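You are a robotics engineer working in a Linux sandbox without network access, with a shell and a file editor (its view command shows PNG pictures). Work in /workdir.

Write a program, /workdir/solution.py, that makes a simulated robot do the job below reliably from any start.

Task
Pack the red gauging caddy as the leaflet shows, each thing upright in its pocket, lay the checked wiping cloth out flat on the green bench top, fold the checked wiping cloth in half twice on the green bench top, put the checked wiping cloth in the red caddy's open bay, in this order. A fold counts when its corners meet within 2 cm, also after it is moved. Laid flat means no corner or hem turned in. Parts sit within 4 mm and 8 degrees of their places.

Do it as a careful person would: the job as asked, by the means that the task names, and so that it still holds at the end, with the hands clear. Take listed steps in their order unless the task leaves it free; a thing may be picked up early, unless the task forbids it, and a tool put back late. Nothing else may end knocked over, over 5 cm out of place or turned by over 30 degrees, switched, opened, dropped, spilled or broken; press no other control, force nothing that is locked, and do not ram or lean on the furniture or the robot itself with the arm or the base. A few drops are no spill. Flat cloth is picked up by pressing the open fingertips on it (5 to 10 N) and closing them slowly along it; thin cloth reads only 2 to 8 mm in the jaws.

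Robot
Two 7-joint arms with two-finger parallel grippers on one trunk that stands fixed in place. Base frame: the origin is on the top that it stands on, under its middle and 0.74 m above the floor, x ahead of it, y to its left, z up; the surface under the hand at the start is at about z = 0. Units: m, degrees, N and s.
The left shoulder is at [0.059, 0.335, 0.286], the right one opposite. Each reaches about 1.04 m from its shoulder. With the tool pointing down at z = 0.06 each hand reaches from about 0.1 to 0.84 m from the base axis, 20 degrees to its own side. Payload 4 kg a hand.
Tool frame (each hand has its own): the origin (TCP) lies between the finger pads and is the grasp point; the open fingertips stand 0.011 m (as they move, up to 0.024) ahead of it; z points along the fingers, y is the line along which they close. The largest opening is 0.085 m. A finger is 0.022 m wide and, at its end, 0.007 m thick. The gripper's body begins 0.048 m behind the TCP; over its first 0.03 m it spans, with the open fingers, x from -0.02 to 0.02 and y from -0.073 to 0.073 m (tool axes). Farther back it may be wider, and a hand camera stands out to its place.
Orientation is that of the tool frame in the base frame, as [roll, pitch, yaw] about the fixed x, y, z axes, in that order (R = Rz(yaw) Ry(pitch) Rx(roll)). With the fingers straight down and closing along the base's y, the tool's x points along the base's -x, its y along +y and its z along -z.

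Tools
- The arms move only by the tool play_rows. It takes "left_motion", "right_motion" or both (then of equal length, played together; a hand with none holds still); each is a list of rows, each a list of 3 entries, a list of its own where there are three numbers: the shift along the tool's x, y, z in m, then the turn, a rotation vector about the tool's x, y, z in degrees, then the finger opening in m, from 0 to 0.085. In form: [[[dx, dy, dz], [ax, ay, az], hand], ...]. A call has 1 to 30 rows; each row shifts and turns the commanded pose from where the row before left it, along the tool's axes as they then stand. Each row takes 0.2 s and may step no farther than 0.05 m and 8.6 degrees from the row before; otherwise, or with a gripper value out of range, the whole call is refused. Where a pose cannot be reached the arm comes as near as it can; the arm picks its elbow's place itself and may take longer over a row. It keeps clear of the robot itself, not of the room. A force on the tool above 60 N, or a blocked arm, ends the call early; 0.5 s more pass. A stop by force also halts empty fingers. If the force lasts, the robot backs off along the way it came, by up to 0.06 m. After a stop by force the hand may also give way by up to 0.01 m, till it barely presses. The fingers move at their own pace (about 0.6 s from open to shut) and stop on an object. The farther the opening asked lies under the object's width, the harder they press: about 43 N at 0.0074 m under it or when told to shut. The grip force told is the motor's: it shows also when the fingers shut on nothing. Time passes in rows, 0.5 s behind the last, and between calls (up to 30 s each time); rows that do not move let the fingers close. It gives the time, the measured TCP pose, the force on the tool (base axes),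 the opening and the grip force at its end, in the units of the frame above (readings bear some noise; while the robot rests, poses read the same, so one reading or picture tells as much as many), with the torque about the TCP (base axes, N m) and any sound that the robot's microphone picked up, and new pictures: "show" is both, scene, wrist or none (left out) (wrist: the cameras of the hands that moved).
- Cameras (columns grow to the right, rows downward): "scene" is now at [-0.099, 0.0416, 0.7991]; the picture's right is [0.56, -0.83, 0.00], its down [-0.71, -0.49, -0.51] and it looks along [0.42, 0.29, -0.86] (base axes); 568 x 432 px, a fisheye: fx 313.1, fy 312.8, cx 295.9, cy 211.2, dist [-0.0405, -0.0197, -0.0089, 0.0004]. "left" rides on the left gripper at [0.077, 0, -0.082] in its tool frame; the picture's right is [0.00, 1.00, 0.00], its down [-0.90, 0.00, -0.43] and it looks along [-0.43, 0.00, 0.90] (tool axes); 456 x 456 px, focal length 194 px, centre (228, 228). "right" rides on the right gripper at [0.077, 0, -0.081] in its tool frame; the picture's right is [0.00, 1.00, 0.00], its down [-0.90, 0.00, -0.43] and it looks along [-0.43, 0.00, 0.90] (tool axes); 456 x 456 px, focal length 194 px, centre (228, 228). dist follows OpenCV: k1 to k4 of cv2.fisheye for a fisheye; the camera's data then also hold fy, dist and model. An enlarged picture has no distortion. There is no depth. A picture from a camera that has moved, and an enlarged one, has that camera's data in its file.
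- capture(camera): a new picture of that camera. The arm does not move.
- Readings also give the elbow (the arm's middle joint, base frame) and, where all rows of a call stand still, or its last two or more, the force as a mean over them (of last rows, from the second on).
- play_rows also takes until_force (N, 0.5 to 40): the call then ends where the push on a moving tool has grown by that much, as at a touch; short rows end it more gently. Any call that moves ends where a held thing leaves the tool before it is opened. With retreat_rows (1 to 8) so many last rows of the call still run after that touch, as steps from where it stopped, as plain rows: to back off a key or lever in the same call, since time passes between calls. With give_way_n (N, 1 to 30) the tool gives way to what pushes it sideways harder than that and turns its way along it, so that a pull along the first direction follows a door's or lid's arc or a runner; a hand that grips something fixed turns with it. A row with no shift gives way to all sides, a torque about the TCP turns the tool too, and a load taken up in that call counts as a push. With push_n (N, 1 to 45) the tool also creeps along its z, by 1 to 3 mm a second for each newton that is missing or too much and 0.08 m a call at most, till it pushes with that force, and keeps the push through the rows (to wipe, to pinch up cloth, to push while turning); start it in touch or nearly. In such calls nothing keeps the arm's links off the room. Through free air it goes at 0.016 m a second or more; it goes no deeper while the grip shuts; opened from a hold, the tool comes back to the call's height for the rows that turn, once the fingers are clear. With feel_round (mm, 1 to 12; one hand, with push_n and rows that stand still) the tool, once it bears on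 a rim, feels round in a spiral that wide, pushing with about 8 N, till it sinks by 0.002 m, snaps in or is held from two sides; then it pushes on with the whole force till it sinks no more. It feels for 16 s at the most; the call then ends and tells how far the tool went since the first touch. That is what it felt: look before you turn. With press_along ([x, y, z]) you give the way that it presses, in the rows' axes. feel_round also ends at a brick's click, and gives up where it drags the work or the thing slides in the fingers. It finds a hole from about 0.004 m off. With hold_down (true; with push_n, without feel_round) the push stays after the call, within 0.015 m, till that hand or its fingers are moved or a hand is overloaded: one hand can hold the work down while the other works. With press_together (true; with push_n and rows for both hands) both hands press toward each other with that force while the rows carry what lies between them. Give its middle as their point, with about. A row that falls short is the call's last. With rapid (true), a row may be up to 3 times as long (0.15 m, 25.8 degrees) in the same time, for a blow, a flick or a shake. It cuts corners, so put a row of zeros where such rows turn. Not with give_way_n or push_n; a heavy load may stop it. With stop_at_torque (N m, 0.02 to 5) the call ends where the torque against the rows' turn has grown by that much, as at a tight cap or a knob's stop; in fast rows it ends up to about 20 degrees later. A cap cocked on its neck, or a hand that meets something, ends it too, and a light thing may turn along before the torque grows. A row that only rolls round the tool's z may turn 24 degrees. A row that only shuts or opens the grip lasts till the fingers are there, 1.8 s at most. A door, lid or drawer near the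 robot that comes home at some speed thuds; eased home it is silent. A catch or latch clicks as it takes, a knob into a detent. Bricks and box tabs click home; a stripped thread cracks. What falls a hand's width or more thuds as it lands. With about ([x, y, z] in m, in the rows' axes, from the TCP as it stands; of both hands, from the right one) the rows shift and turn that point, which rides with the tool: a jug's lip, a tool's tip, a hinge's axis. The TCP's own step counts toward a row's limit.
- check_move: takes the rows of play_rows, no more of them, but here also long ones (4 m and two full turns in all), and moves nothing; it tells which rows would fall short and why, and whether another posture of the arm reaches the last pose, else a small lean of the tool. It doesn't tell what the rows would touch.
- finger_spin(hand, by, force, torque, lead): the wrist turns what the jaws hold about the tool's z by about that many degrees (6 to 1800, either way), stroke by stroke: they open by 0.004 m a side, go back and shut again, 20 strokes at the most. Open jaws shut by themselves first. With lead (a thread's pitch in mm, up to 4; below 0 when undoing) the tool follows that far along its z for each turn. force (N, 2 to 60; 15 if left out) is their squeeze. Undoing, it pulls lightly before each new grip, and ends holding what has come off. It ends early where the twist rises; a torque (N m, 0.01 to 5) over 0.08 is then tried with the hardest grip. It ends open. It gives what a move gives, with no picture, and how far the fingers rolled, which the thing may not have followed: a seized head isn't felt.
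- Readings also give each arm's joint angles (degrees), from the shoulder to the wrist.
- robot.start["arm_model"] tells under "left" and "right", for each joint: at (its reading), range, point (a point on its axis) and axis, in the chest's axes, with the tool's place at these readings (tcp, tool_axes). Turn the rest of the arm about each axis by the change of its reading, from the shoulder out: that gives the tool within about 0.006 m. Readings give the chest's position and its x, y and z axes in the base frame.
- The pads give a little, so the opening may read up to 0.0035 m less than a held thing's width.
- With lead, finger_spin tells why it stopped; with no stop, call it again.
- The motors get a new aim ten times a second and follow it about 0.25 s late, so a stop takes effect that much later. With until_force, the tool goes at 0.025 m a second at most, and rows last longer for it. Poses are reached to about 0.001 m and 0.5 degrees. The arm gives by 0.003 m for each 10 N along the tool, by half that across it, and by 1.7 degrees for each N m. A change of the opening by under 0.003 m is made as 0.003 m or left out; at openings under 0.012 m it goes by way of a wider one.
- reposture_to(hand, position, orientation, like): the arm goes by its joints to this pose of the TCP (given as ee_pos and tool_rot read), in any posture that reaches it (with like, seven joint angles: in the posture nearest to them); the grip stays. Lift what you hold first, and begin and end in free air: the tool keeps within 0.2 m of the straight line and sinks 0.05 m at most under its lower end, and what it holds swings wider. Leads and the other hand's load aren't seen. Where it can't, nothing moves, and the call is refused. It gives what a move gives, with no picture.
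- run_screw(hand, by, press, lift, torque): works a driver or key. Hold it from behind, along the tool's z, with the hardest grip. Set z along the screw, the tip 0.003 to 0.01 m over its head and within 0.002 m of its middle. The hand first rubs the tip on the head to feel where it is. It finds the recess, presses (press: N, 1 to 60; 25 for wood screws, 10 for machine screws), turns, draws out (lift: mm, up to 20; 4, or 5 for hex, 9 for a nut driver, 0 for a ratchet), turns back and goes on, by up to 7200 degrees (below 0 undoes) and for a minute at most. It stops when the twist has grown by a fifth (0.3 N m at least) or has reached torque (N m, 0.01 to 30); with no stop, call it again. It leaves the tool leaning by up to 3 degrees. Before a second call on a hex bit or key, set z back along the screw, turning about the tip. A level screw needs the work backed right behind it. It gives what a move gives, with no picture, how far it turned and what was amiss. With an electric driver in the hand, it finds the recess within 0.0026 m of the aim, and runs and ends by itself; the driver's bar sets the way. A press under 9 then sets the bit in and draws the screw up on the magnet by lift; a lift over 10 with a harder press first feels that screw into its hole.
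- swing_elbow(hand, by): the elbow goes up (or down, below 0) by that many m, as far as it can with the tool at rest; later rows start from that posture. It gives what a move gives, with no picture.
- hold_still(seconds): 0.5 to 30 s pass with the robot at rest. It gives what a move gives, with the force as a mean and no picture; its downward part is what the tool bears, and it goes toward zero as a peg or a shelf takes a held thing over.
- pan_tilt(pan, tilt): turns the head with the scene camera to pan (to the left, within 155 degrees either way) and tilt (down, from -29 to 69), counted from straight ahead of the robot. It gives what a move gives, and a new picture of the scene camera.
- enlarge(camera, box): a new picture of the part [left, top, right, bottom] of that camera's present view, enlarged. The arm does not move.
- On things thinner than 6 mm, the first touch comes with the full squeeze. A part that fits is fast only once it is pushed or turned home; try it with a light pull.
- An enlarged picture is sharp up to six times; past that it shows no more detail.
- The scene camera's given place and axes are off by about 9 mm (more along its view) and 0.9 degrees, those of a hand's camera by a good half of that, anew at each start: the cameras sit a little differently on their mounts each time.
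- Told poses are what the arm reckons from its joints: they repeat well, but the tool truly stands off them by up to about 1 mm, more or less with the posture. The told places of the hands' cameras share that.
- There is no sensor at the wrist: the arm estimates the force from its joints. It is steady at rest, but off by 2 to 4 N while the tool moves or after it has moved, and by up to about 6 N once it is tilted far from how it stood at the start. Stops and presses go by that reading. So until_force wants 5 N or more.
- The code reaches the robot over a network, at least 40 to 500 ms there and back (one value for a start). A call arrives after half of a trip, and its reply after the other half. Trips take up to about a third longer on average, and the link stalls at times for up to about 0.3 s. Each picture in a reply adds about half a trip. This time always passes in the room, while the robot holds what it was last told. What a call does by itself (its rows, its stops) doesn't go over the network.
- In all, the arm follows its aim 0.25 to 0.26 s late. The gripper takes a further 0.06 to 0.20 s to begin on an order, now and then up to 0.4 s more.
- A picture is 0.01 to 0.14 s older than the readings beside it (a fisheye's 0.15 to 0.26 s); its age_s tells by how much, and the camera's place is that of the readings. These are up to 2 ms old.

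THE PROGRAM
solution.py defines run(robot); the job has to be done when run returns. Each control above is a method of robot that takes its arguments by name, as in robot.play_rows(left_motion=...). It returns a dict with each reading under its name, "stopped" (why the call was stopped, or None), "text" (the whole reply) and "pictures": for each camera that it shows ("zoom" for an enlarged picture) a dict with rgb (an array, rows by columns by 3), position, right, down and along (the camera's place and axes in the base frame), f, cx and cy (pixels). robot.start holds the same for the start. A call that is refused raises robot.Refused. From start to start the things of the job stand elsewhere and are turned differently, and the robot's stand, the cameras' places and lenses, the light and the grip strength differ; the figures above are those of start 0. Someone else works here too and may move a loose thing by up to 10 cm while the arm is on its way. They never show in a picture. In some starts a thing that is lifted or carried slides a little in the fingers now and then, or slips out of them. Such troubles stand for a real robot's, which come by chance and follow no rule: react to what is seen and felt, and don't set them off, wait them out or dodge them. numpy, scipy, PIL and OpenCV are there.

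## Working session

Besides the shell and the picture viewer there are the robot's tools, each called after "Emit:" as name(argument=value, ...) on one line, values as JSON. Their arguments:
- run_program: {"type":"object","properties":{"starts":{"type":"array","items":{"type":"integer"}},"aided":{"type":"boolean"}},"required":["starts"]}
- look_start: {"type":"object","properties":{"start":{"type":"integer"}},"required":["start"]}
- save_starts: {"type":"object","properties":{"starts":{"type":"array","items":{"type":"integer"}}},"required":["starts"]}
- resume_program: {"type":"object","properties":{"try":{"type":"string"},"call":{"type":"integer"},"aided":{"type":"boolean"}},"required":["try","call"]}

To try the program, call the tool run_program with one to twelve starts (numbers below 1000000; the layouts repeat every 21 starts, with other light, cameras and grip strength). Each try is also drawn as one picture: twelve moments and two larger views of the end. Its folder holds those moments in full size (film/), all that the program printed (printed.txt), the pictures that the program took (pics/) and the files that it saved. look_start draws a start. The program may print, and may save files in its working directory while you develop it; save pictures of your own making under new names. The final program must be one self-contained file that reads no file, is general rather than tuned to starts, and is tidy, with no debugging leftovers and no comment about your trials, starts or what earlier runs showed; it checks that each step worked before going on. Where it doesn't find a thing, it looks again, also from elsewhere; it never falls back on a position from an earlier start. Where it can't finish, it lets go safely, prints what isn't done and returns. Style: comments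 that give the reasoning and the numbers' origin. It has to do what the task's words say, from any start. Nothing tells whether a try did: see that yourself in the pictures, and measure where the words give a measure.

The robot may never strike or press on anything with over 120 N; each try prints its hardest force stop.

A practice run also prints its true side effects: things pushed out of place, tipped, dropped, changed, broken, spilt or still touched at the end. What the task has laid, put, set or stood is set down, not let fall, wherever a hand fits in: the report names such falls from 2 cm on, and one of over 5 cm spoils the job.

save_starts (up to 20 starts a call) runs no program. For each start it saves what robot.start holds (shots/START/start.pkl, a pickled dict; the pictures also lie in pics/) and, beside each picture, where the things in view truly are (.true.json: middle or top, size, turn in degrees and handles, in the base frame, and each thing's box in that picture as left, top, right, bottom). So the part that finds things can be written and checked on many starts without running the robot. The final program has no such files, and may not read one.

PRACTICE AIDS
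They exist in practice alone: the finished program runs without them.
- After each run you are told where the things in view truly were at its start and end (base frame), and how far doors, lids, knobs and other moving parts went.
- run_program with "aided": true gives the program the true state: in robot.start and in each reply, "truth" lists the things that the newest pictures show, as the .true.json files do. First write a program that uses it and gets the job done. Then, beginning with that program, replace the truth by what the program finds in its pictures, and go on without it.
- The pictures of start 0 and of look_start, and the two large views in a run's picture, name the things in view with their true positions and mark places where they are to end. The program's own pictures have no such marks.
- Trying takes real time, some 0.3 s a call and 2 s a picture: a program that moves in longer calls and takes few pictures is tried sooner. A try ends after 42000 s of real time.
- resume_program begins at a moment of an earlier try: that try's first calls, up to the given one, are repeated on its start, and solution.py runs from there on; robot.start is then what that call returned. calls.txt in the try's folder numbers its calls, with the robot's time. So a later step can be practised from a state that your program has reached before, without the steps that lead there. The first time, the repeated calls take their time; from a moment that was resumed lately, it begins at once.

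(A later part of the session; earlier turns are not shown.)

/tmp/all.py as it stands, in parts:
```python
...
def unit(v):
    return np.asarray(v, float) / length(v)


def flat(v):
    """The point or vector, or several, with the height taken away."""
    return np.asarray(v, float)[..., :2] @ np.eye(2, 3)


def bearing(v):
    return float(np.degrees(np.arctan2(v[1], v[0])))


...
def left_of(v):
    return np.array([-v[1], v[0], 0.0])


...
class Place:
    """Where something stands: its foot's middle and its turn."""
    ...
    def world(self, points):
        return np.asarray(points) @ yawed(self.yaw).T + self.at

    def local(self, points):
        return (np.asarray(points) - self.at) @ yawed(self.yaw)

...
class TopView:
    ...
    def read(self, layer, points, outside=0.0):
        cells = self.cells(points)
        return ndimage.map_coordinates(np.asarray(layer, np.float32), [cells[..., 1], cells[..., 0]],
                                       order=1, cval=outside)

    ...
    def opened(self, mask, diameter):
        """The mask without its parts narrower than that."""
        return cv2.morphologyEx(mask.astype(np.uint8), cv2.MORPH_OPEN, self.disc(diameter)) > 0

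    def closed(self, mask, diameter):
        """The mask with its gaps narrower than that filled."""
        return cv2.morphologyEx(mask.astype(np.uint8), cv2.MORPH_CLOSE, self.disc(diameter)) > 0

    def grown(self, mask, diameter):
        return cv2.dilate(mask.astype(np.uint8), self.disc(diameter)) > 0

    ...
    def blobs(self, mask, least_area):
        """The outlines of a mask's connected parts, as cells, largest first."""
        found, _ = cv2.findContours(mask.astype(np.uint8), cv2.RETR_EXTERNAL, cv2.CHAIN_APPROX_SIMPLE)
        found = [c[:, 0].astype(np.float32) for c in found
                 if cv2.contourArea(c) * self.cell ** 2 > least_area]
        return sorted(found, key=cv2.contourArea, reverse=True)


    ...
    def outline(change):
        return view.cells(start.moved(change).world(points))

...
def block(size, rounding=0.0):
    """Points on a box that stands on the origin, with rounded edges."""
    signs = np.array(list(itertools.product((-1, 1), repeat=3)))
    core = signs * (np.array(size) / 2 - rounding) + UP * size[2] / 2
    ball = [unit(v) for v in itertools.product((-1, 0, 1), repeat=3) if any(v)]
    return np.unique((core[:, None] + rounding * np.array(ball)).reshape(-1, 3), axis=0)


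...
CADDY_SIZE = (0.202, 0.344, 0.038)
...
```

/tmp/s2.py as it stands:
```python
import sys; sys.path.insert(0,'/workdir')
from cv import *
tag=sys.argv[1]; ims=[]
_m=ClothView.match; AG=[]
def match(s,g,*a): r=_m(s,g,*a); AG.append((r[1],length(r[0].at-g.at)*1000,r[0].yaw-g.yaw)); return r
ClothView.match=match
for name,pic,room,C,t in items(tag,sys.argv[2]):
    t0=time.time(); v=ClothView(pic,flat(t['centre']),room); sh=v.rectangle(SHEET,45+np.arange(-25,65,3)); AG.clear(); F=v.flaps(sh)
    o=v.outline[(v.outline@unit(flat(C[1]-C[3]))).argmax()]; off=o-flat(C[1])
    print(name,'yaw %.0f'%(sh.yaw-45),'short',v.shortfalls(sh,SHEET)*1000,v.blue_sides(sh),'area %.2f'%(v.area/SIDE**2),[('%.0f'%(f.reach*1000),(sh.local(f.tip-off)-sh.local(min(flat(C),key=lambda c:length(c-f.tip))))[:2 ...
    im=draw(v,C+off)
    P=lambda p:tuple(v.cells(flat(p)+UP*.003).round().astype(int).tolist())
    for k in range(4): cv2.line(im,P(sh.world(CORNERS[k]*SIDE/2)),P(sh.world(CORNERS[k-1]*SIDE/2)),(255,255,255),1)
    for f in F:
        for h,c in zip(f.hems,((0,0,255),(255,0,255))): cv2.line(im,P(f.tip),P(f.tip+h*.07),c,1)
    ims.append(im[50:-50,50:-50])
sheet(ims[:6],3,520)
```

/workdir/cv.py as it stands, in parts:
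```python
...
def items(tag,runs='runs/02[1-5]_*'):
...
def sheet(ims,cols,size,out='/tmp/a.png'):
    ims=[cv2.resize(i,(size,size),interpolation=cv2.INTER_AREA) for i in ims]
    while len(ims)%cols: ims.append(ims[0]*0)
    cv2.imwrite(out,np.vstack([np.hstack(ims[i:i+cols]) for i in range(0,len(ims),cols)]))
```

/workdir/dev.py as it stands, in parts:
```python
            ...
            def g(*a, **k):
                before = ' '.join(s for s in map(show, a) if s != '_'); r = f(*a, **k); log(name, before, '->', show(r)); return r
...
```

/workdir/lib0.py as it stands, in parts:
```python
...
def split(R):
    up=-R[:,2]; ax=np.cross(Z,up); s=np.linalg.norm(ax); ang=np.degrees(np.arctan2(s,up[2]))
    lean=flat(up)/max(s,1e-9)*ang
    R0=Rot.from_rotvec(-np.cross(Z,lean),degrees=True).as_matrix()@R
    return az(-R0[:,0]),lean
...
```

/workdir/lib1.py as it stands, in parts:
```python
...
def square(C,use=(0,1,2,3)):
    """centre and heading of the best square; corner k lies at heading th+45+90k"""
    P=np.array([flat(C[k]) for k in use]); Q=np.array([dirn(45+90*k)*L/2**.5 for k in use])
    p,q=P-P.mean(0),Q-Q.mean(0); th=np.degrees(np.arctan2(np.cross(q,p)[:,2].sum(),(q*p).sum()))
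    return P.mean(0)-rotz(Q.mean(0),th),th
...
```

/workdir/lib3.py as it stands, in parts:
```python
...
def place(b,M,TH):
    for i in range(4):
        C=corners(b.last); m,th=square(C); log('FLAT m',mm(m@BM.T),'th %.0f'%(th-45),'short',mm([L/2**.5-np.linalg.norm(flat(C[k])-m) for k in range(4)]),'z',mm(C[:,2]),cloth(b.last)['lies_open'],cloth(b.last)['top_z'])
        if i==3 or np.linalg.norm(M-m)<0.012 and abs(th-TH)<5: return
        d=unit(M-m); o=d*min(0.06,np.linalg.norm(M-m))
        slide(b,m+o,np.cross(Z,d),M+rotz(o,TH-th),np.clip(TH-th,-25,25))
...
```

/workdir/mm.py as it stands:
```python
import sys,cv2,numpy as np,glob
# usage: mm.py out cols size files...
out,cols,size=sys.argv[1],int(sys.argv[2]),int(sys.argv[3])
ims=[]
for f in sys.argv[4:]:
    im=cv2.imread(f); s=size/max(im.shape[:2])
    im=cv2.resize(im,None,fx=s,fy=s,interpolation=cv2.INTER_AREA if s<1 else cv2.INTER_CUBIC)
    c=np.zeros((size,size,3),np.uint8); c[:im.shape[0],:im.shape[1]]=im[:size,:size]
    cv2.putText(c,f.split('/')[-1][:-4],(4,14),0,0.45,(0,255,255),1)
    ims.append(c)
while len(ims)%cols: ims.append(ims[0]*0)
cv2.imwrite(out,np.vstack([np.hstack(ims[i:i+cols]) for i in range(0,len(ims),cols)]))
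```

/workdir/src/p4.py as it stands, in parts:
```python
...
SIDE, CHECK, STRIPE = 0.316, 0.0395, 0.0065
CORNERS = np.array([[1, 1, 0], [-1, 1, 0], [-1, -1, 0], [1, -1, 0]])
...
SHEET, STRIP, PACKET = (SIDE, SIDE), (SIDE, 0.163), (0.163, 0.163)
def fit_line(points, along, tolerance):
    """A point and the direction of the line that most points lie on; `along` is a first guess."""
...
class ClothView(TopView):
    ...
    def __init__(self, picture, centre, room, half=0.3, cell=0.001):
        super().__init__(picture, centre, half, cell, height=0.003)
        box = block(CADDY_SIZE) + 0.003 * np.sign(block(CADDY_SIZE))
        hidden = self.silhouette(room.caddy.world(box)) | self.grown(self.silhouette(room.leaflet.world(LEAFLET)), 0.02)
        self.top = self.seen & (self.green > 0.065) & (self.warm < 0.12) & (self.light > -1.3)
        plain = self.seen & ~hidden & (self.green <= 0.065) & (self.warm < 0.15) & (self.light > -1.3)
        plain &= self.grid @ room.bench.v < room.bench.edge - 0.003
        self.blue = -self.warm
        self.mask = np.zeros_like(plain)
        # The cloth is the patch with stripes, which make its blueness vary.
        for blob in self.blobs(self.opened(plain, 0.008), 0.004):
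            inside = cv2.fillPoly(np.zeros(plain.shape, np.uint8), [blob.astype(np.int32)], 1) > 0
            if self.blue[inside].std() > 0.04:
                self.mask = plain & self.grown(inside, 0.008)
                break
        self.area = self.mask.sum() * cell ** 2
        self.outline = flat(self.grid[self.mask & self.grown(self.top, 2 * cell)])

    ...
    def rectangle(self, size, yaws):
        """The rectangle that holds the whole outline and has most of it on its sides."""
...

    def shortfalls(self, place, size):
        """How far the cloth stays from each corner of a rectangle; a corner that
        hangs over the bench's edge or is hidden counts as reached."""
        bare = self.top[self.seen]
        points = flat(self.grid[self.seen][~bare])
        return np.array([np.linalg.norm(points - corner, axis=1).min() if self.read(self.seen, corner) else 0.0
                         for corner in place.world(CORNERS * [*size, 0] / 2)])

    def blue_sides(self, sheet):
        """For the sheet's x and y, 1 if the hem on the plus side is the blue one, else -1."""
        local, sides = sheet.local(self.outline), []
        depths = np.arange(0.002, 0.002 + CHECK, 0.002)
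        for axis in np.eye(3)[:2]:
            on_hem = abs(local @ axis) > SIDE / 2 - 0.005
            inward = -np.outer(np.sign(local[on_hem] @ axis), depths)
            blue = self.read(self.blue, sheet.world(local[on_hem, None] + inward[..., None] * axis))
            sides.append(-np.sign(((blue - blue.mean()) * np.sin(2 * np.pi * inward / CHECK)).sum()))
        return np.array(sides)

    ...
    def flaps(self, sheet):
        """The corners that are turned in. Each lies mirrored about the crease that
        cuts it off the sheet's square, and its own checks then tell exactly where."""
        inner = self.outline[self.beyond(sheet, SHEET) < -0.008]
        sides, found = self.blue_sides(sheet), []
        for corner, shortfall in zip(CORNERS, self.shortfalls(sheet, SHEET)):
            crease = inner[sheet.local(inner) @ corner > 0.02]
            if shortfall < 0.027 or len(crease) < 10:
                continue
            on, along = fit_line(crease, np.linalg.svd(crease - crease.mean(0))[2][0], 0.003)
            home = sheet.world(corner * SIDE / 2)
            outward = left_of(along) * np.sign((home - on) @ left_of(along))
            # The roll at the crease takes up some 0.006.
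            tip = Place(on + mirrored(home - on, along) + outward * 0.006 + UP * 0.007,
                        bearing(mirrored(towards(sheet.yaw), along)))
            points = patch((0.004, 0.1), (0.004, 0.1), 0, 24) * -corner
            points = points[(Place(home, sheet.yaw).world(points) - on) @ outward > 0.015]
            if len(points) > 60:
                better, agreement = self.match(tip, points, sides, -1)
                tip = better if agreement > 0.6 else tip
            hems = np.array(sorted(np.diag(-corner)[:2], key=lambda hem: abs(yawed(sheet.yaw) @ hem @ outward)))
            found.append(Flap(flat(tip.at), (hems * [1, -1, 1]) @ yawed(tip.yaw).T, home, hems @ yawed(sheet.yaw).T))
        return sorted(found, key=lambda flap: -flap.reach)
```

View /tmp/a.png

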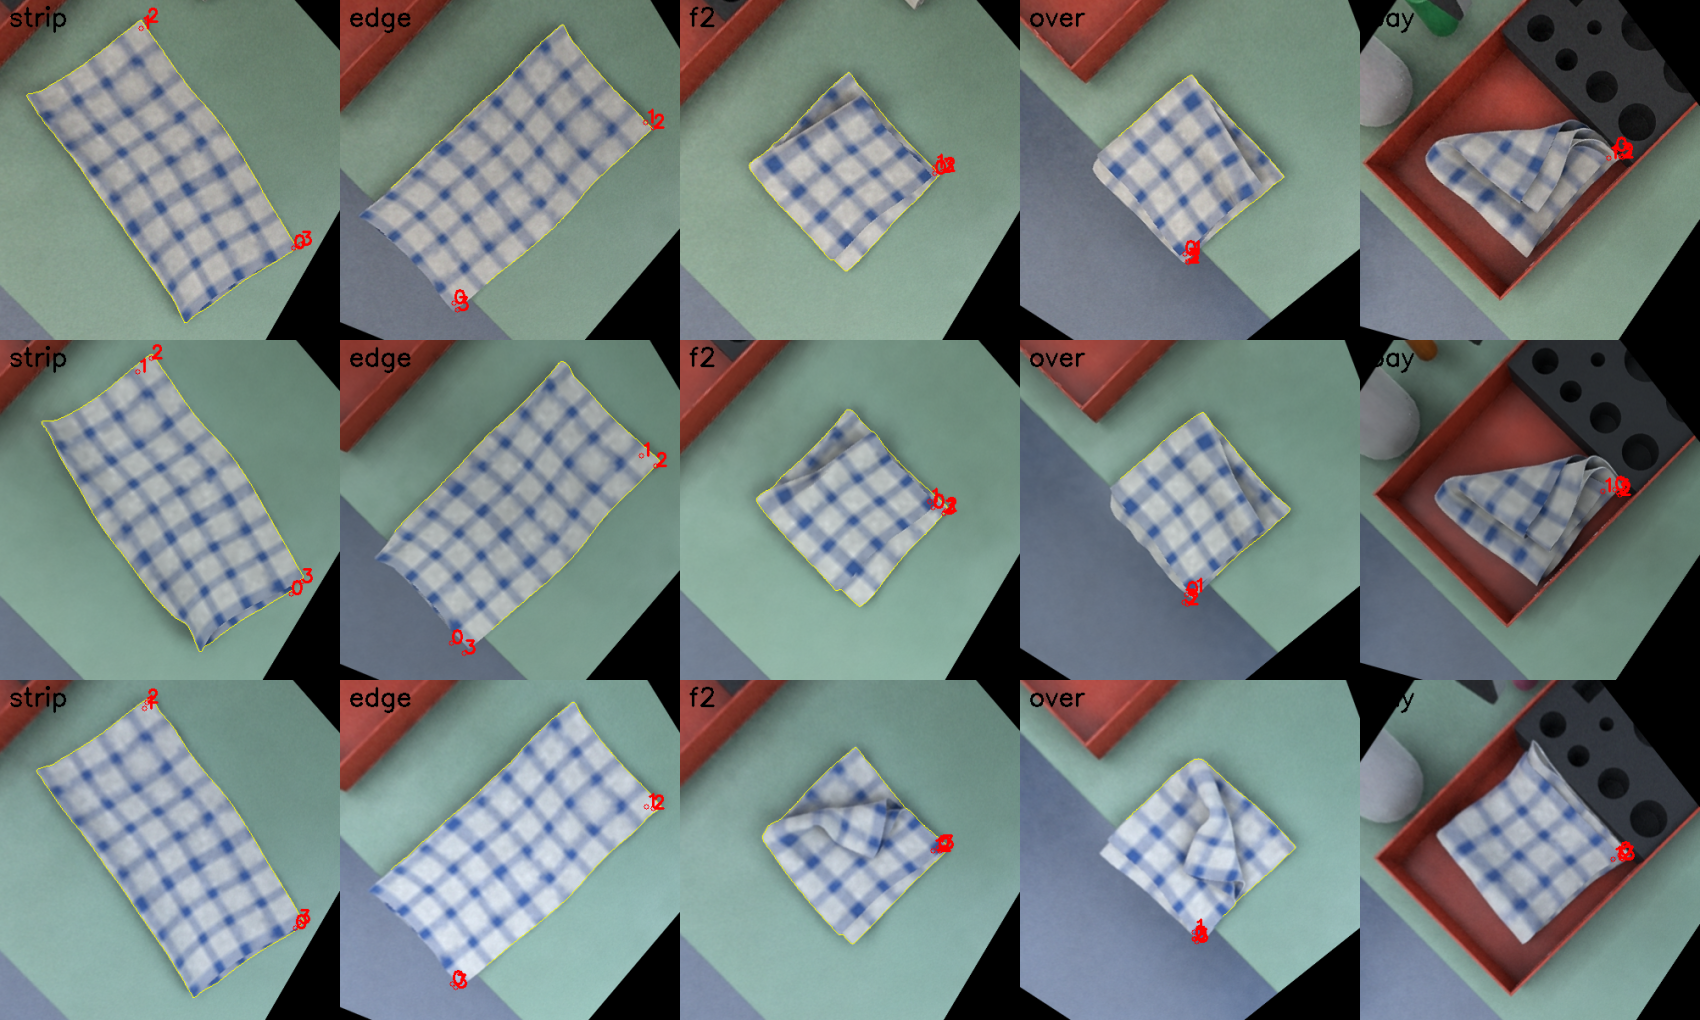

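```bash
cd /workdir; python - <<'E'
import re
s=open('src/p4.py').read()
a=s.index('    def shortfalls'); b=s.index('    def blue_sides')
s=s[:a]+'''    def shortfalls(self, place, size):
        """How far the cloth stays from each corner of a rectangle, less what the
        corner juts over the bench's edge."""
        cloth, corners = flat(self.grid[self.mask]), place.world(CORNERS * [*size, 0] / 2)
        jutting = np.maximum(corners @ self.bench_top.v - self.bench_top.edge + 0.003, 0)
        return np.array([np.linalg.norm(cloth - corner, axis=1).min() for corner in corners]) - jutting

'''+s[b:]
s=s.replace("        box = block(CADDY_SIZE) + 0.003","        self.bench_top = room.bench\n        box = block(CADDY_SIZE) + 0.003")
open('src/p4.py','w').write(s)
E
python /tmp/s2.py slid 'runs/02[45]_*' | cut -c1-230
```

```text
024_33 yaw 23 short [ 50.4  23.5 122.7   2.2] [1. 1.] area 0.66 [('228', array([1. , 2.7])), ('116', array([88.4, -1.7]))] [[0.55, 2.25, 8.55], [0.77, 10.98, 1.35]] 0.3
024_34 yaw 21 short [ 55.6   5.8 112.6  14.7] [1. 1.] area 0.72 [('220', array([ 5.1, -7.8])), ('169', array([ 3.8, -5.9]))] [[0.74, 9.4, 2.4], [0.79, 2.62, 0.75]] 0.2
024_35 yaw 23 short [ 59.5  18.3 116.1   0.7] [1. 1.] area 0.69 [('223', array([ 4.4, -4.4])), ('164', array([ 1.1, -3.5]))] [[0.72, 17.37, 0.3], [0.77, 8.08, 0.3]] 0.2
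024_36 yaw 21 short [ 60.8  23.2 119.9   1.5] [1. 1.] area 0.66 [('225', array([-1.7,  0.7])), ('113', array([92. , -0.5]))] [[0.57, 2.37, 10.2], [0.77, 13.52, -1.5]] 0.2
024_37 yaw 19 short [ 61.7   2.1 113.2  10.3] [1. 1.] area 0.73 [('221', array([  4.5, -10.4])), ('168', array([ 4.2, -7.4]))] [[0.74, 5.41, 0.9], [0.78, 0.84, 0.15]] 0.2
024_38 yaw 24 short [ 58.8  16.8 112.7   0.8] [1. 1.] area 0.70 [('221', array([ 2.9, -3.3])), ('163', array([-0.2, -3. ]))] [[0.74, 17.01, 3.75], [0.78, 10.24, 1.05]] 0.2
024_39 yaw 22 short [ 57.4  17.8 117.7   1.2] [1. 1.] area 0.68 [('224', array([ 1. , -2.1])), ('99', array([101.1,   9.2]))] [[0.58, 9.61, 7.95], [0.77, 11.03, -1.65]] 0.2
024_40 yaw 21 short [ 61.5   8.3 110.4   6. ] [1. 1.] area 0.72 [('218', array([ 2.4, -8.7])), ('162', array([ 2.9, -4.6]))] [[0.76, 11.75, 2.4], [0.79, 6.89, 0.0]] 0.2
024_41 yaw 22 short [ 64.2  26.3 122.6   3.2] [1. 1.] area 0.65 [('228', array([-3.3,  1.2])), ('124', array([82.2, -9. ]))] [[0.52, 12.77, 13.95], [0.76, 19.56, -3.45]] 0.2
024_42 yaw 22 short [ 52.3  26.3 122.2   0.4] [1. 1.] area 0.65 [('227', array([-0.6,  4.1])), ('114', array([91.3,  1.2]))] [[0.57, 2.02, 6.3], [0.76, 14.71, -0.45]] 0.2
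024_43 yaw 14 short [  0.3   0.7 136.3   8.1] [1. 1.] area 1.05 [('274', array([ 20. , -60.8]))] [[0.39, 12.12, -1.2]] 0.2
024_44 yaw 23 short [ 65.4  17.2 115.7   7.4] [1. 1.] area 0.69 [('225', array([ 3.8, -2.6])), ('162', array([-0.1, -3.8]))] [[0.73, 18.19, 5.4], [0.78, 11.72, 1.2]] 0.2
025_45 yaw 21 short [ 53.4  14.8 115.2   4.3] [1. 1.] area 0.69 [('223', array([ 4.3, -4.3])), ('164', array([ 1.9, -4.7]))] [[0.72, 14.48, 4.95], [0.77, 8.75, 0.9]] 0.2
025_46 yaw 21 short [ 69.7  19.2 117.5   4. ] [1. 1.] area 0.67 [('224', array([-1.3, -0.1])), ('109', array([93.5, -0.3]))] [[0.56, 2.28, 10.65], [0.78, 11.47, -1.5]] 0.2
025_47 yaw 24 short [ 47.6  33.1 118.2   2. ] [1. 1.] area 0.66 [('227', array([0.3, 3.7])), ('222', array([-107.9,   49.7])), ('159', array([-6. , -0.8]))] [[0.7, 27.84, 6.6], [0.47, 13.79, -28.95], [0.77, 21.3, 4.95]] 0.4
025_48 yaw 22 short [ 62.4  16.9 115.2   7.6] [1. 1.] area 0.69 [('224', array([ 4.2, -3.3])), ('166', array([ 1.3, -4.4]))] [[0.72, 15.81, 2.55], [0.78, 8.08, 2.4]] 0.2
025_49 yaw 25 short [ 60.7  15.1 113.5   7.1] [1. 1.] area 0.70 [('222', array([ 3. , -6.6])), ('162', array([ 0.8, -4.2]))] [[0.74, 16.03, 3.9], [0.78, 8.55, 0.45]] 0.2
025_50 yaw 20 short [ 70.4  27.3 121.5   4.4] [1. 1.] area 0.65 [('227', array([-1. ,  4.5])), ('170', array([-116.5,  -37.1])), ('120', array([86.5, -2.5]))] [[0.51, 7.44, 11.1], [0.31, 17.25, 8.55], [0.75, 16.02, -1.65]] 0.3
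025_51 yaw 23 short [ 68.6  17.9 117.    8. ] [1. 1.] area 0.67 [('224', array([3.2, 2.2])), ('106', array([98.8,  6.6]))] [[0.57, 4.56, 9.6], [0.78, 11.92, -2.55]] 0.2
025_52 yaw 23 short [ 57.6  18.8 115.2   0.8] [1. 1.] area 0.69 [('222', array([ 4.2, -2.9])), ('165', array([ 1.1, -4.4]))] [[0.72, 18.74, 2.85], [0.8, 8.39, 1.95]] 0.2
025_53 yaw 23 short [ 58.   15.2 116.5  10.7] [1. 1.] area 0.68 [('223', array([ 1.1, -2.6])), ('99', array([102.8,   7.2]))] [[0.57, 8.66, 9.75], [0.78, 9.49, -1.8]] 0.2
025_54 yaw 22 short [ 54.6  27.2 122.    2.4] [1. 1.] area 0.65 [('227', array([-1.2,  3.4])), ('167', array([-102.4,  -28.3])), ('114', array([87.3,  1. ]))] [[0.56, 5.03, 6.45], [0.38, 30.0, 39.3], [0.77, 9.78, 2.4]] 0.4
025_55 yaw 23 short [ 54.9  12.2 113.3   8.1] [1. 1.] area 0.71 [('221', array([ 0.9, -7.1])), ('168', array([ 0.3, -6.6]))] [[0.73, 12.26, 2.55], [0.79, 5.67, 1.65]] 0.2
025_56 yaw 23 short [ 58.4  20.8 115.1   0.7] [1. 1.] area 0.68 [('223', array([ 2.6, -1.5])), ('165', array([-1.3, -3.4]))] [[0.71, 19.36, 3.0], [0.78, 11.07, 2.7]] 0.2
```

```bash
cd /workdir; python /tmp/s2.py slid 'runs/024_start4[1-4]' >/dev/null; python - <<'E'
import cv2
im=cv2.imread('/tmp/a.png'); cv2.imwrite('/tmp/a.png',im[:520])
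E
```

```text
(no output)
```

View /tmp/a.png

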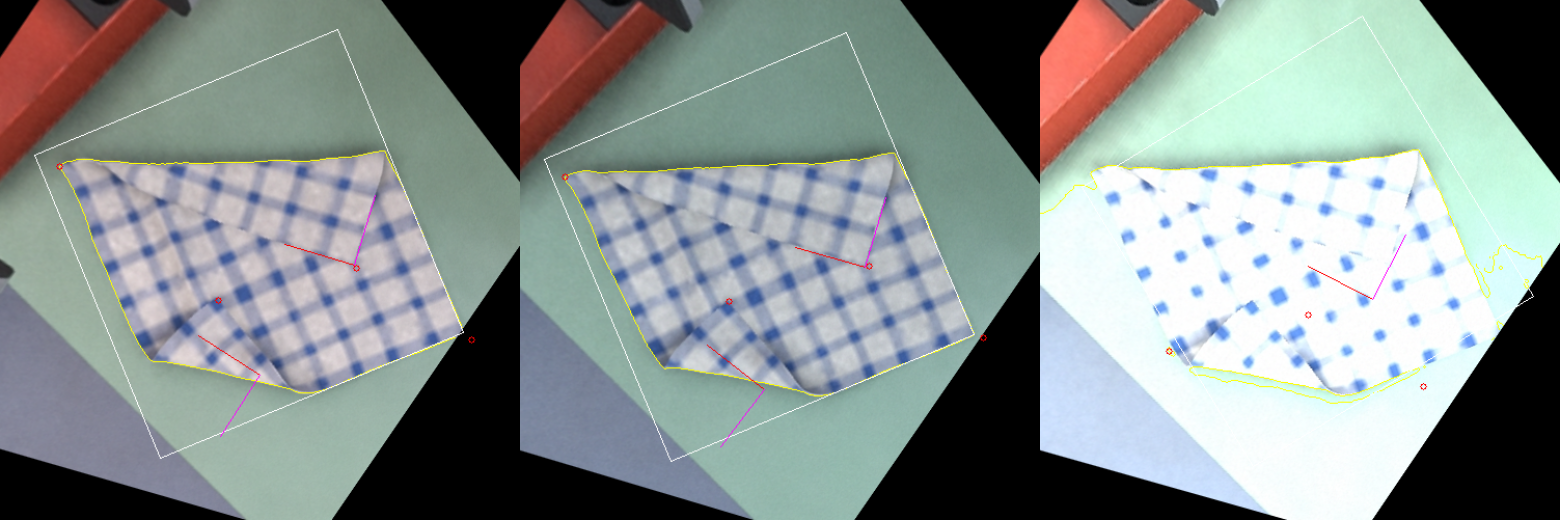

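```bash
cd /workdir; python - <<'E'
import cv2,glob,numpy as np
out=[]
for d in sorted(glob.glob('runs/0[12]*_start*')):
    f=sorted(glob.glob(d+'/top_*.png'))
    if f:
        im=cv2.imread(f[0]); out.append((round(float((im[...,1]>=250).mean()),2),int(np.median(im[...,1])),d[5:]))
seen={}
for o in out: seen[o[2].split('start')[1]]=o[:2]
print(sorted((v,k) for k,v in seen.items()))
E
ls runs/024_start43 runs/024_start43/pics | tr '\n' ' ' | cut -c1-1500
```

```text
[((0.0, 119), '40'), ((0.0, 130), '10'), ((0.0, 133), '32'), ((0.0, 133), '51'), ((0.0, 136), '22'), ((0.0, 137), '44'), ((0.0, 137), '53'), ((0.0, 138), '56'), ((0.0, 140), '12'), ((0.0, 140), '30'), ((0.0, 140), '36'), ((0.0, 142), '41'), ((0.0, 142), '46'), ((0.0, 145), '27'), ((0.0, 145), '34'), ((0.0, 145), '47'), ((0.0, 146), '21'), ((0.0, 147), '4'), ((0.0, 147), '45'), ((0.0, 148), '25'), ((0.0, 149), '52'), ((0.0, 150), '1'), ((0.0, 152), '16'), ((0.0, 154), '9'), ((0.0, 155), '5'), ((0.0, 156), '42'), ((0.0, 156), '8'), ((0.0, 157), '37'), ((0.0, 158), '0'), ((0.0, 158), '31'), ((0.0, 158), '49'), ((0.0, 158), '54'), ((0.0, 160), '2'), ((0.0, 161), '23'), ((0.0, 161), '7'), ((0.0, 162), '28'), ((0.0, 164), '38'), ((0.0, 164), '55'), ((0.0, 165), '13'), ((0.0, 165), '24'), ((0.0, 166), '14'), ((0.0, 167), '48'), ((0.0, 168), '35'), ((0.0, 168), '6'), ((0.0, 170), '33'), ((0.0, 171), '39'), ((0.0, 174), '11'), ((0.03, 191), '26'), ((0.05, 202), '29'), ((0.05, 202), '50'), ((0.51, 251), '43')]
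runs/024_start43: calls.txt data.jsonl film.png log.txt printed.txt solution.py top_013_start.png top_022_slid.png top_043_flap2.png top_053_stroked.png top_060_towed.png top_069_flat.png top_110_strip.png top_122_edge.png top_144_f2.png top_158_over.png top_188_bay.png ls: cannot access 'runs/024_start43/pics': No such file or directory
```

Emit:
save_starts(starts=[43,26,29,50,900,901,902,903,904,905,906,907,908,909,910,911,912,913,914,915])

```text
shots/43: start.pkl, pics/000_scene.true.json, pics/000_right.true.json, pics/000_left.true.json
shots/26: start.pkl, pics/000_scene.true.json, pics/000_right.true.json, pics/000_left.true.json
shots/29: start.pkl, pics/000_scene.true.json, pics/000_right.true.json, pics/000_left.true.json
shots/50: start.pkl, pics/000_scene.true.json, pics/000_right.true.json, pics/000_left.true.json
shots/900: start.pkl, pics/000_scene.true.json, pics/000_right.true.json, pics/000_left.true.json
shots/901: start.pkl, pics/000_scene.true.json, pics/000_right.true.json, pics/000_left.true.json
shots/902: start.pkl, pics/000_scene.true.json, pics/000_right.true.json, pics/000_left.true.json
shots/903: start.pkl, pics/000_scene.true.json, pics/000_right.true.json, pics/000_left.true.json
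shots/904: start.pkl, pics/000_scene.true.json, pics/000_right.true.json, pics/000_left.true.json
shots/905: start.pkl, pics/000_scene.true.json, pics/000_right.true.json, pics/000_left.true.json
start 906: the simulator could not run this start; take another
shots/907: start.pkl, pics/000_scene.true.json, pics/000_right.true.json, pics/000_left.true.json
shots/908: start.pkl, pics/000_scene.true.json, pics/000_right.true.json, pics/000_left.true.json
shots/909: start.pkl, pics/000_scene.true.json, pics/000_right.true.json, pics/000_left.true.json
shots/910: start.pkl, pics/000_scene.true.json, pics/000_right.true.json, pics/000_left.true.json
shots/911: start.pkl, pics/000_scene.true.json, pics/000_right.true.json, pics/000_left.true.json
shots/912: start.pkl, pics/000_scene.true.json, pics/000_right.true.json, pics/000_left.true.json
shots/913: start.pkl, pics/000_scene.true.json, pics/000_right.true.json, pics/000_left.true.json
shots/914: start.pkl, pics/000_scene.true.json, pics/000_right.true.json, pics/000_left.true.json
shots/915: start.pkl, pics/000_scene.true.json, pics/000_right.true.json, pics/000_left.true.json
```

```bash
cd /workdir; python mm.py /tmp/a.png 4 380 runs/024_start43/top_0{13,43,69}*.png runs/024_start43/top_1{22,44,88}*.png shots/43/pics/000_left.png shots/43/pics/000_scene.png
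```

```text
(no output)
```

View /tmp/a.png

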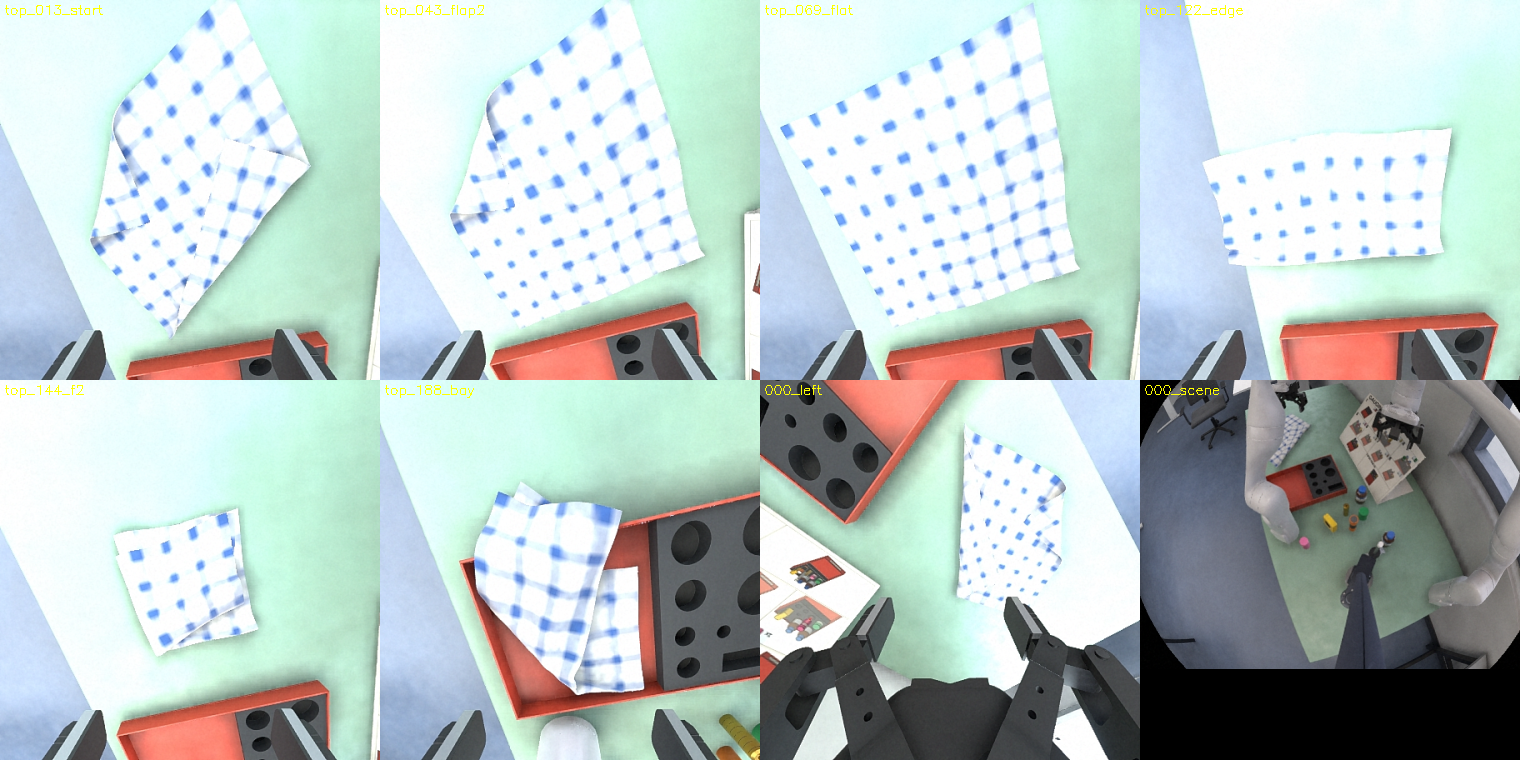

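```bash
cd /workdir; python - <<'E'
import cv2,glob,numpy as np
for cam in ('left','right','scene'):
    out=[]
    for d in sorted(glob.glob('shots/*')):
        im=cv2.imread(d+'/pics/000_%s.png'%cam).astype(int); b,g,r=np.moveaxis(im,-1,0)
        m=(g>r*1.06)&(g>b*1.04)&(g>30)
        out.append((int(np.percentile(g[m],60)) if m.sum()>500 else -1,int(d[6:])))
    print(cam,sorted(out))
E
```

```text
left [(144, 10), (152, 14), (154, 45), (161, 12), (162, 5), (164, 909), (165, 15), (165, 22), (167, 1), (167, 908), (168, 17), (169, 60), (169, 904), (169, 910), (170, 1018), (171, 903), (172, 13), (172, 19), (172, 902), (173, 901), (176, 2), (177, 4), (177, 912), (178, 6), (178, 1003), (179, 24), (182, 11), (182, 16), (184, 42), (185, 900), (186, 915), (187, 7), (187, 907), (188, 9), (189, 21), (192, 39), (196, 913), (197, 0), (199, 8), (203, 911), (206, 26), (208, 905), (211, 20), (211, 29), (212, 914), (230, 50), (234, 43)]
right [(128, 10), (131, 903), (133, 910), (137, 22), (140, 50), (147, 15), (149, 12), (151, 45), (152, 39), (152, 60), (154, 42), (154, 911), (155, 0), (155, 1003), (156, 900), (156, 905), (158, 29), (160, 915), (161, 13), (162, 43), (163, 9), (164, 8), (165, 908), (166, 21), (168, 5), (168, 17), (168, 904), (169, 4), (170, 1018), (171, 26), (171, 912), (172, 19), (173, 16), (177, 7), (178, 6), (178, 902), (179, 907), (182, 14), (183, 11), (184, 20), (184, 909), (185, 1), (188, 2), (190, 901), (195, 914), (198, 913), (208, 24)]
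scene [(112, 22), (124, 16), (130, 1003), (133, 43), (134, 14), (137, 1), (138, 21), (138, 904), (140, 908), (141, 1018), (143, 5), (144, 12), (144, 26), (144, 901), (145, 900), (146, 10), (146, 17), (146, 60), (146, 903), (146, 905), (146, 910), (147, 45), (148, 42), (148, 909), (150, 907), (151, 8), (153, 13), (156, 19), (156, 911), (159, 50), (160, 9), (160, 902), (162, 915), (163, 15), (167, 20), (167, 39), (168, 2), (168, 6), (168, 24), (171, 914), (174, 4), (174, 912), (175, 0), (175, 7), (175, 913), (176, 29), (179, 11)]
```

```bash
cd /workdir; python - <<'E'
import cv2,glob,numpy as np
im=cv2.imread('runs/024_start43/top_069_flat.png'); print(im.shape)
im=cv2.GaussianBlur(im.astype(np.float32),(0,0),1.5)
h=im.shape[0]
for y in (int(h*.25),int(h*.6),int(h*.75)):
    print([tuple(int(k) for k in im[y,x,::-1]) for x in range(10,h,h//16)])
b,g,r=np.moveaxis(im,-1,0)
cv2.imwrite('/tmp/a.png',np.hstack([np.clip((r-215)*6.3,0,255),np.clip((g-215)*6.3,0,255),np.clip((b-215)*6.3,0,255)]).astype(np.uint8))
E
```

```text
(456, 456, 3)
[(241, 254, 254), (239, 254, 254), (236, 253, 253), (236, 254, 254), (252, 254, 254), (254, 254, 254), (250, 254, 253), (254, 254, 254), (243, 251, 254), (199, 225, 253), (253, 253, 253), (243, 251, 253), (213, 237, 250), (192, 244, 219), (189, 240, 214), (188, 238, 211)]
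[(197, 217, 246), (193, 213, 239), (241, 254, 254), (228, 251, 253), (253, 253, 253), (254, 254, 254), (246, 252, 254), (250, 254, 254), (254, 254, 254), (248, 252, 254), (252, 253, 254), (254, 254, 254), (177, 203, 244), (184, 232, 206), (183, 227, 201), (182, 226, 199)]
[(198, 217, 247), (197, 218, 247), (191, 210, 236), (224, 245, 246), (234, 253, 253), (253, 254, 254), (254, 254, 254), (253, 254, 253), (203, 223, 250), (116, 155, 230), (244, 249, 254), (236, 249, 243), (185, 226, 202), (188, 230, 206), (183, 225, 198), (184, 226, 201)]
```

View /tmp/a.png

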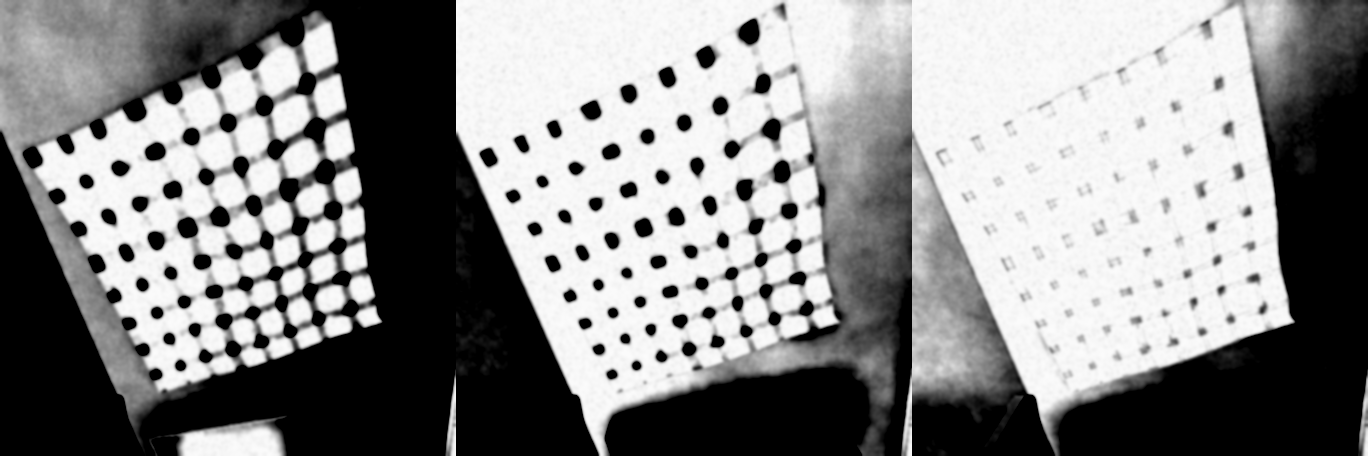

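```bash
cd /workdir; python - <<'E'
s=open('src/p4.py').read()
s=s.replace('''        self.top = self.seen & (self.green > 0.065) & (self.warm < 0.12) & (self.light > -1.3)
        plain = self.seen & ~hidden & (self.green <= 0.065) & (self.warm < 0.15) & (self.light > -1.3)
''','''        # Where an over-exposed picture clips the bench's green, its red is still under the cloth's.
        red, green, _ = np.moveaxis(cv2.GaussianBlur(self.rgb, (0, 0), 1.0), -1, 0)
        lit = self.seen & (self.warm < 0.15) & (self.light > -1.3)
        self.top = lit & np.where(green > 249, red < 247, self.green > 0.065)
        plain = lit & ~self.top & ~hidden
''')
s=s.replace('''            if self.blue[inside].std() > 0.04:
                self.mask = plain & self.grown(inside, 0.008)
                break
''','''            if self.blue[inside].std() > 0.04:
                self.mask = ndimage.binary_fill_holes(self.closed(plain & self.grown(inside, 0.008), 0.014))
                break
''')
s=s.replace("self.blobs(self.opened(plain, 0.008), 0.004)","self.blobs(self.opened(self.closed(plain, 0.003), 0.008), 0.004)")
s=s.replace('''    def shortfalls(''','''    def sheet(self):
        """Where the cloth would lie if it were flat. Wrinkles draw it together, so
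        the square is centred on it where it nearly spans the square."""
        place = self.rectangle(SHEET, self.bench_top.yaw + np.arange(-25, 65, 3))
        low, high = np.percentile(place.local(self.outline), (0.3, 99.7), axis=0)
        return Place(place.world(np.where(high - low > SIDE - 0.04, (low + high) / 2, 0)), place.yaw)

    def shortfalls(''')
a=s.index('        inner = self.outline[self.beyond'); b=s.index('            outward = left_of(along)')
s=s[:a]+'''        sides, found = self.blue_sides(sheet), []
        for corner in CORNERS[self.shortfalls(sheet, SHEET) > 0.022]:
            home = sheet.world(corner * SIDE / 2)
            distances = np.linalg.norm(self.outline - home, axis=1)
            crease = self.outline[distances < distances.min() + 0.015]
            on, along = fit_line(crease, left_of(unit(crease.mean(0) - home)), 0.003)
            on, along = fit_line(self.outline[abs((self.outline - on) @ left_of(along)) < 0.008], along, 0.003)
'''+s[b:]
s=s.replace("on_hem = abs(local @ axis) > SIDE / 2 - 0.005","on_hem = abs(local @ axis) > SIDE / 2 - 0.015")
s=s.replace("agreement > 0.6","agreement > 0.5")
open('src/p4.py','w').write(s)
s=open('/tmp/s2.py').read()
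s=s.replace("v.rectangle(SHEET,45+np.arange(-25,65,3))","v.sheet()")
s=s.replace("print(name,'yaw %.0f'%(sh.yaw-45),","print(name,'yaw %.0f %.0f'%(sh.yaw-45,sh.yaw-bearing(C[3]-C[1])-45),sh.local(flat(C[1]+C[3])/2+off)[:2]*1000,")
open('/tmp/s2.py','w').write(s)
E
python /tmp/s2.py slid 'runs/02[45]_*' | sed 's/array//g' | cut -c1-230;  python /tmp/s2.py flap2 'runs/024_start4*' | sed 's/array//g' | cut -c1-230
```

```text
024_33 yaw 23 2 [ 1.9 -3.2] short [ 57.8  11.2 111.7  13.8] [1. 1.] area 0.66 [('218', ([0.9, 3. ])), ('203', ([-41. ,   4.7]))] [[0.68, 16.65, 10.65], [0.79, 5.62, 1.8]] 0.2
024_34 yaw 21 1 [-5.   5.2] short [ 56.8   2.  108.4  17.1] [1. 1.] area 0.72 [('215', ([ 5.3, -8.1])), ('172', ([ 4. , -4.9]))] [[0.74, 11.25, 2.25], [0.78, 4.64, 0.3]] 0.2
024_35 yaw 23 3 [-2.7  1.3] short [ 63.7   9.  105.6  10.8] [1. 1.] area 0.69 [('213', ([ 4.4, -3.8])), ('172', ([ 1., -4.]))] [[0.7, 19.9, 3.9], [0.78, 17.44, 6.3]] 0.2
024_36 yaw 21 0 [ 2.9 -0.8] short [ 67.8  11.4 111.4  13.3] [1. 1.] area 0.66 [('218', ([-2. ,  0.7])), ('172', ([-5.6, -2.4]))] [[0.69, 14.76, 2.7], [0.78, 13.88, 3.6]] 0.2
024_37 yaw 19 -0 [-4.8  7.6] short [ 62.6   0.2 110.2  12.1] [1. 1.] area 0.73 [('218', ([  4.7, -10.2])), ('171', ([ 4.2, -7.2]))] [[0.74, 7.83, 1.05], [0.77, 4.14, 0.3]] 0.2
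024_38 yaw 24 2 [-3.4  2.4] short [ 62.6   7.5 103.4   9.7] [1. 1.] area 0.70 [('212', ([ 2.7, -3.4])), ('169', ([ 0.1, -0.8]))] [[0.72, 15.95, 2.85], [0.78, 21.47, 6.3]] 0.2
024_39 yaw 22 1 [-0.1  0.3] short [ 62.8   8.5 110.2  10.5] [1. 1.] area 0.68 [('218', ([ 0.9, -1.5])), ('170', ([-2.8, -1.3]))] [[0.7, 13.26, 1.95], [0.78, 13.69, 4.35]] 0.2
024_40 yaw 21 1 [-3.5  5.5] short [ 63.2   3.7 105.4   9.1] [1. 1.] area 0.72 [('214', ([ 2.8, -8.9])), ('167', ([ 2.6, -4.5]))] [[0.75, 12.01, 2.4], [0.79, 16.14, 4.5]] 0.2
024_41 yaw 22 -0 [ 4.8 -1.7] short [ 72.1  12.7 115.   16.3] [1. 1.] area 0.65 [('222', ([-3.4,  1.5])), ('171', ([-8.2, -2. ]))] [[0.67, 13.75, 1.65], [0.78, 16.77, 4.2]] 0.2
024_42 yaw 22 1 [ 2.9 -3.5] short [ 60.6  12.7 111.2  13.2] [1. 1.] area 0.65 [('218', ([-0.9,  4. ])), ('202', ([-42.3,   4.9]))] [[0.68, 18.1, 10.95], [0.78, 13.5, 4.35]] 0.2
024_43 yaw 22 0 [ 2.5 -1.1] short [ 68.1  10.4 111.8  15.9] [1. 1.] area 0.65 [('219', ([-1.4,  3.3])), ('173', ([-7.7, -0.9]))] [[0.57, 15.82, 1.8], [0.64, 17.48, 4.2]] 0.5
024_44 yaw 23 2 [-2.4  0.9] short [ 69.3   7.9 106.3  14.5] [1. 1.] area 0.69 [('215', ([ 3.5, -2.2])), ('170', ([ 0.5, -3.5]))] [[0.7, 17.29, 4.8], [0.79, 21.59, 7.35]] 0.2
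025_45 yaw 21 2 [-3.8  1.4] short [ 57.1   6.4 106.7  10.6] [1. 1.] area 0.69 [('215', ([ 4.2, -3.7])), ('171', ([ 2., -4.]))] [[0.7, 14.48, 4.2], [0.78, 19.15, 7.2]] 0.2
025_46 yaw 21 0 [ 0.9 -0. ] short [ 76.2   8.8 109.9  14.1] [1. 1.] area 0.67 [('218', ([-1.5, -0.1])), ('169', ([-4.1, -1.4]))] [[0.69, 13.17, 2.1], [0.79, 21.33, 6.9]] 0.2
025_47 yaw 24 4 [-0.  -2.7] short [ 55.8  15.1 100.1  19.5] [-0.  1.] area 0.66 [('216', ([5.3, 8.1])), ('195', ([-40.4,  14.2]))] [[0.66, 12.24, 13.2], [0.76, 29.86, 7.65]] 0.2
025_48 yaw 22 3 [-2.9  1.8] short [ 66.    7.6 105.9  14. ] [1. 1.] area 0.69 [('214', ([ 4.1, -3.5])), ('174', ([ 1.3, -4.6]))] [[0.7, 18.06, 3.6], [0.78, 15.19, 5.4]] 0.2
025_49 yaw 25 2 [-4.   2.9] short [ 63.7   6.7 104.7  12.8] [1. 1.] area 0.70 [('213', ([ 3.1, -6.3])), ('169', ([ 1.1, -3.1]))] [[0.72, 14.85, 3.3], [0.78, 19.62, 6.15]] 0.2
025_50 yaw 20 1 [ 2.4 -4.1] short [ 79.6  13.1 111.8  18.6] [1. 1.] area 0.65 [('218', ([-1.5,  4.5])), ('172', ([-7.4,  0.9]))] [[0.63, 15.66, 1.5], [0.76, 12.47, 1.8]] 0.2
025_51 yaw 23 1 [-2.1 -2.7] short [ 73.8   8.6 110.3  17.3] [1. 1.] area 0.67 [('218', ([3.2, 2.6])), ('170', ([-2.2,  2.7]))] [[0.69, 12.11, 1.35], [0.79, 20.1, 6.9]] 0.2
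025_52 yaw 23 3 [-3.6  0.5] short [ 62.    8.2 104.6  10.7] [1. 1.] area 0.69 [('213', ([ 4.5, -2.2])), ('174', ([ 1.4, -4.2]))] [[0.69, 20.42, 4.2], [0.8, 11.72, 2.7]] 0.2
025_53 yaw 23 1 [-0.7  1.3] short [ 62.9   7.1 110.2  18.8] [1. 1.] area 0.68 [('217', ([ 1.1, -2.5])), ('170', ([-1.9, -1.8]))] [[0.72, 10.1, 1.5], [0.78, 15.23, 4.8]] 0.2
025_54 yaw 22 2 [ 3.4 -2.9] short [ 63.3  13.  109.6  15.5] [1. 1.] area 0.65 [('216', ([-1.3,  3.8])), ('203', ([-43.3,   6. ]))] [[0.67, 14.47, 11.4], [0.78, 9.49, 3.15]] 0.2
025_55 yaw 23 1 [-1.5  4.8] short [ 57.4   5.3 106.   13.2] [1. 1.] area 0.71 [('214', ([ 1.2, -6.8])), ('174', ([ 0.5, -6.3]))] [[0.72, 13.95, 2.55], [0.79, 10.09, 2.7]] 0.2
025_56 yaw 23 3 [-2.9 -0.1] short [ 63.5   9.5 103.8  11.3] [1. 1.] area 0.68 [('211', ([ 2.6, -1.8])), ('200', ([-37.4,   5.8]))] [[0.67, 16.44, 10.5], [0.78, 16.14, 4.8]] 0.2
024_40 yaw 11 -2 [0.6 8. ] short [90.2  0.4  9.9 13.2] [1. 1.] area 0.92 [('167', ([-0.3, -1.3]))] [[0.74, 7.95, -1.35]] 0.1
024_41 yaw 18 3 [19.2 -4.6] short [83.2 30.9 13.7 14.7] [1. 1.] area 0.84 [('162', ([-10.9,   2.5])), ('59', ([26.4, -6.5]))] [[0.71, 24.19, 5.25]] 0.2
024_42 yaw 18 4 [18.  -4.4] short [74.7 29.5 12.7  9.9] [1. 1.] area 0.84 [('164', ([-9.2,  0.2])), ('57', ([25.2, -7.6]))] [[0.7, 30.08, 8.85]] 0.2
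024_43 yaw 9 -1 [7.1 0.3] short [93.6  9.3  5.5 18. ] [1. 1.] area 0.85 [('170', ([-9.3,  3. ]))] [[0.6, 15.39, -3.15]] 0.6
024_44 yaw 9 -1 [2.3 6.6] short [93.   1.4  2.5 16.3] [1. 1.] area 0.89 [('169', ([-3.2, -0.9]))] [[0.71, 11.03, 0.0]] 0.1/tmp/all.py:1433: RuntimeWarning: Mean of empty slice.
  sides.append(-np.sign(((blue - blue.mean()) * np.sin(2 * np.pi * inward / CHECK)).sum()))
numpy/_core/_methods.py:144: RuntimeWarning: invalid value encountered in divide
  ret = ret.dtype.type(ret / rcount)
```

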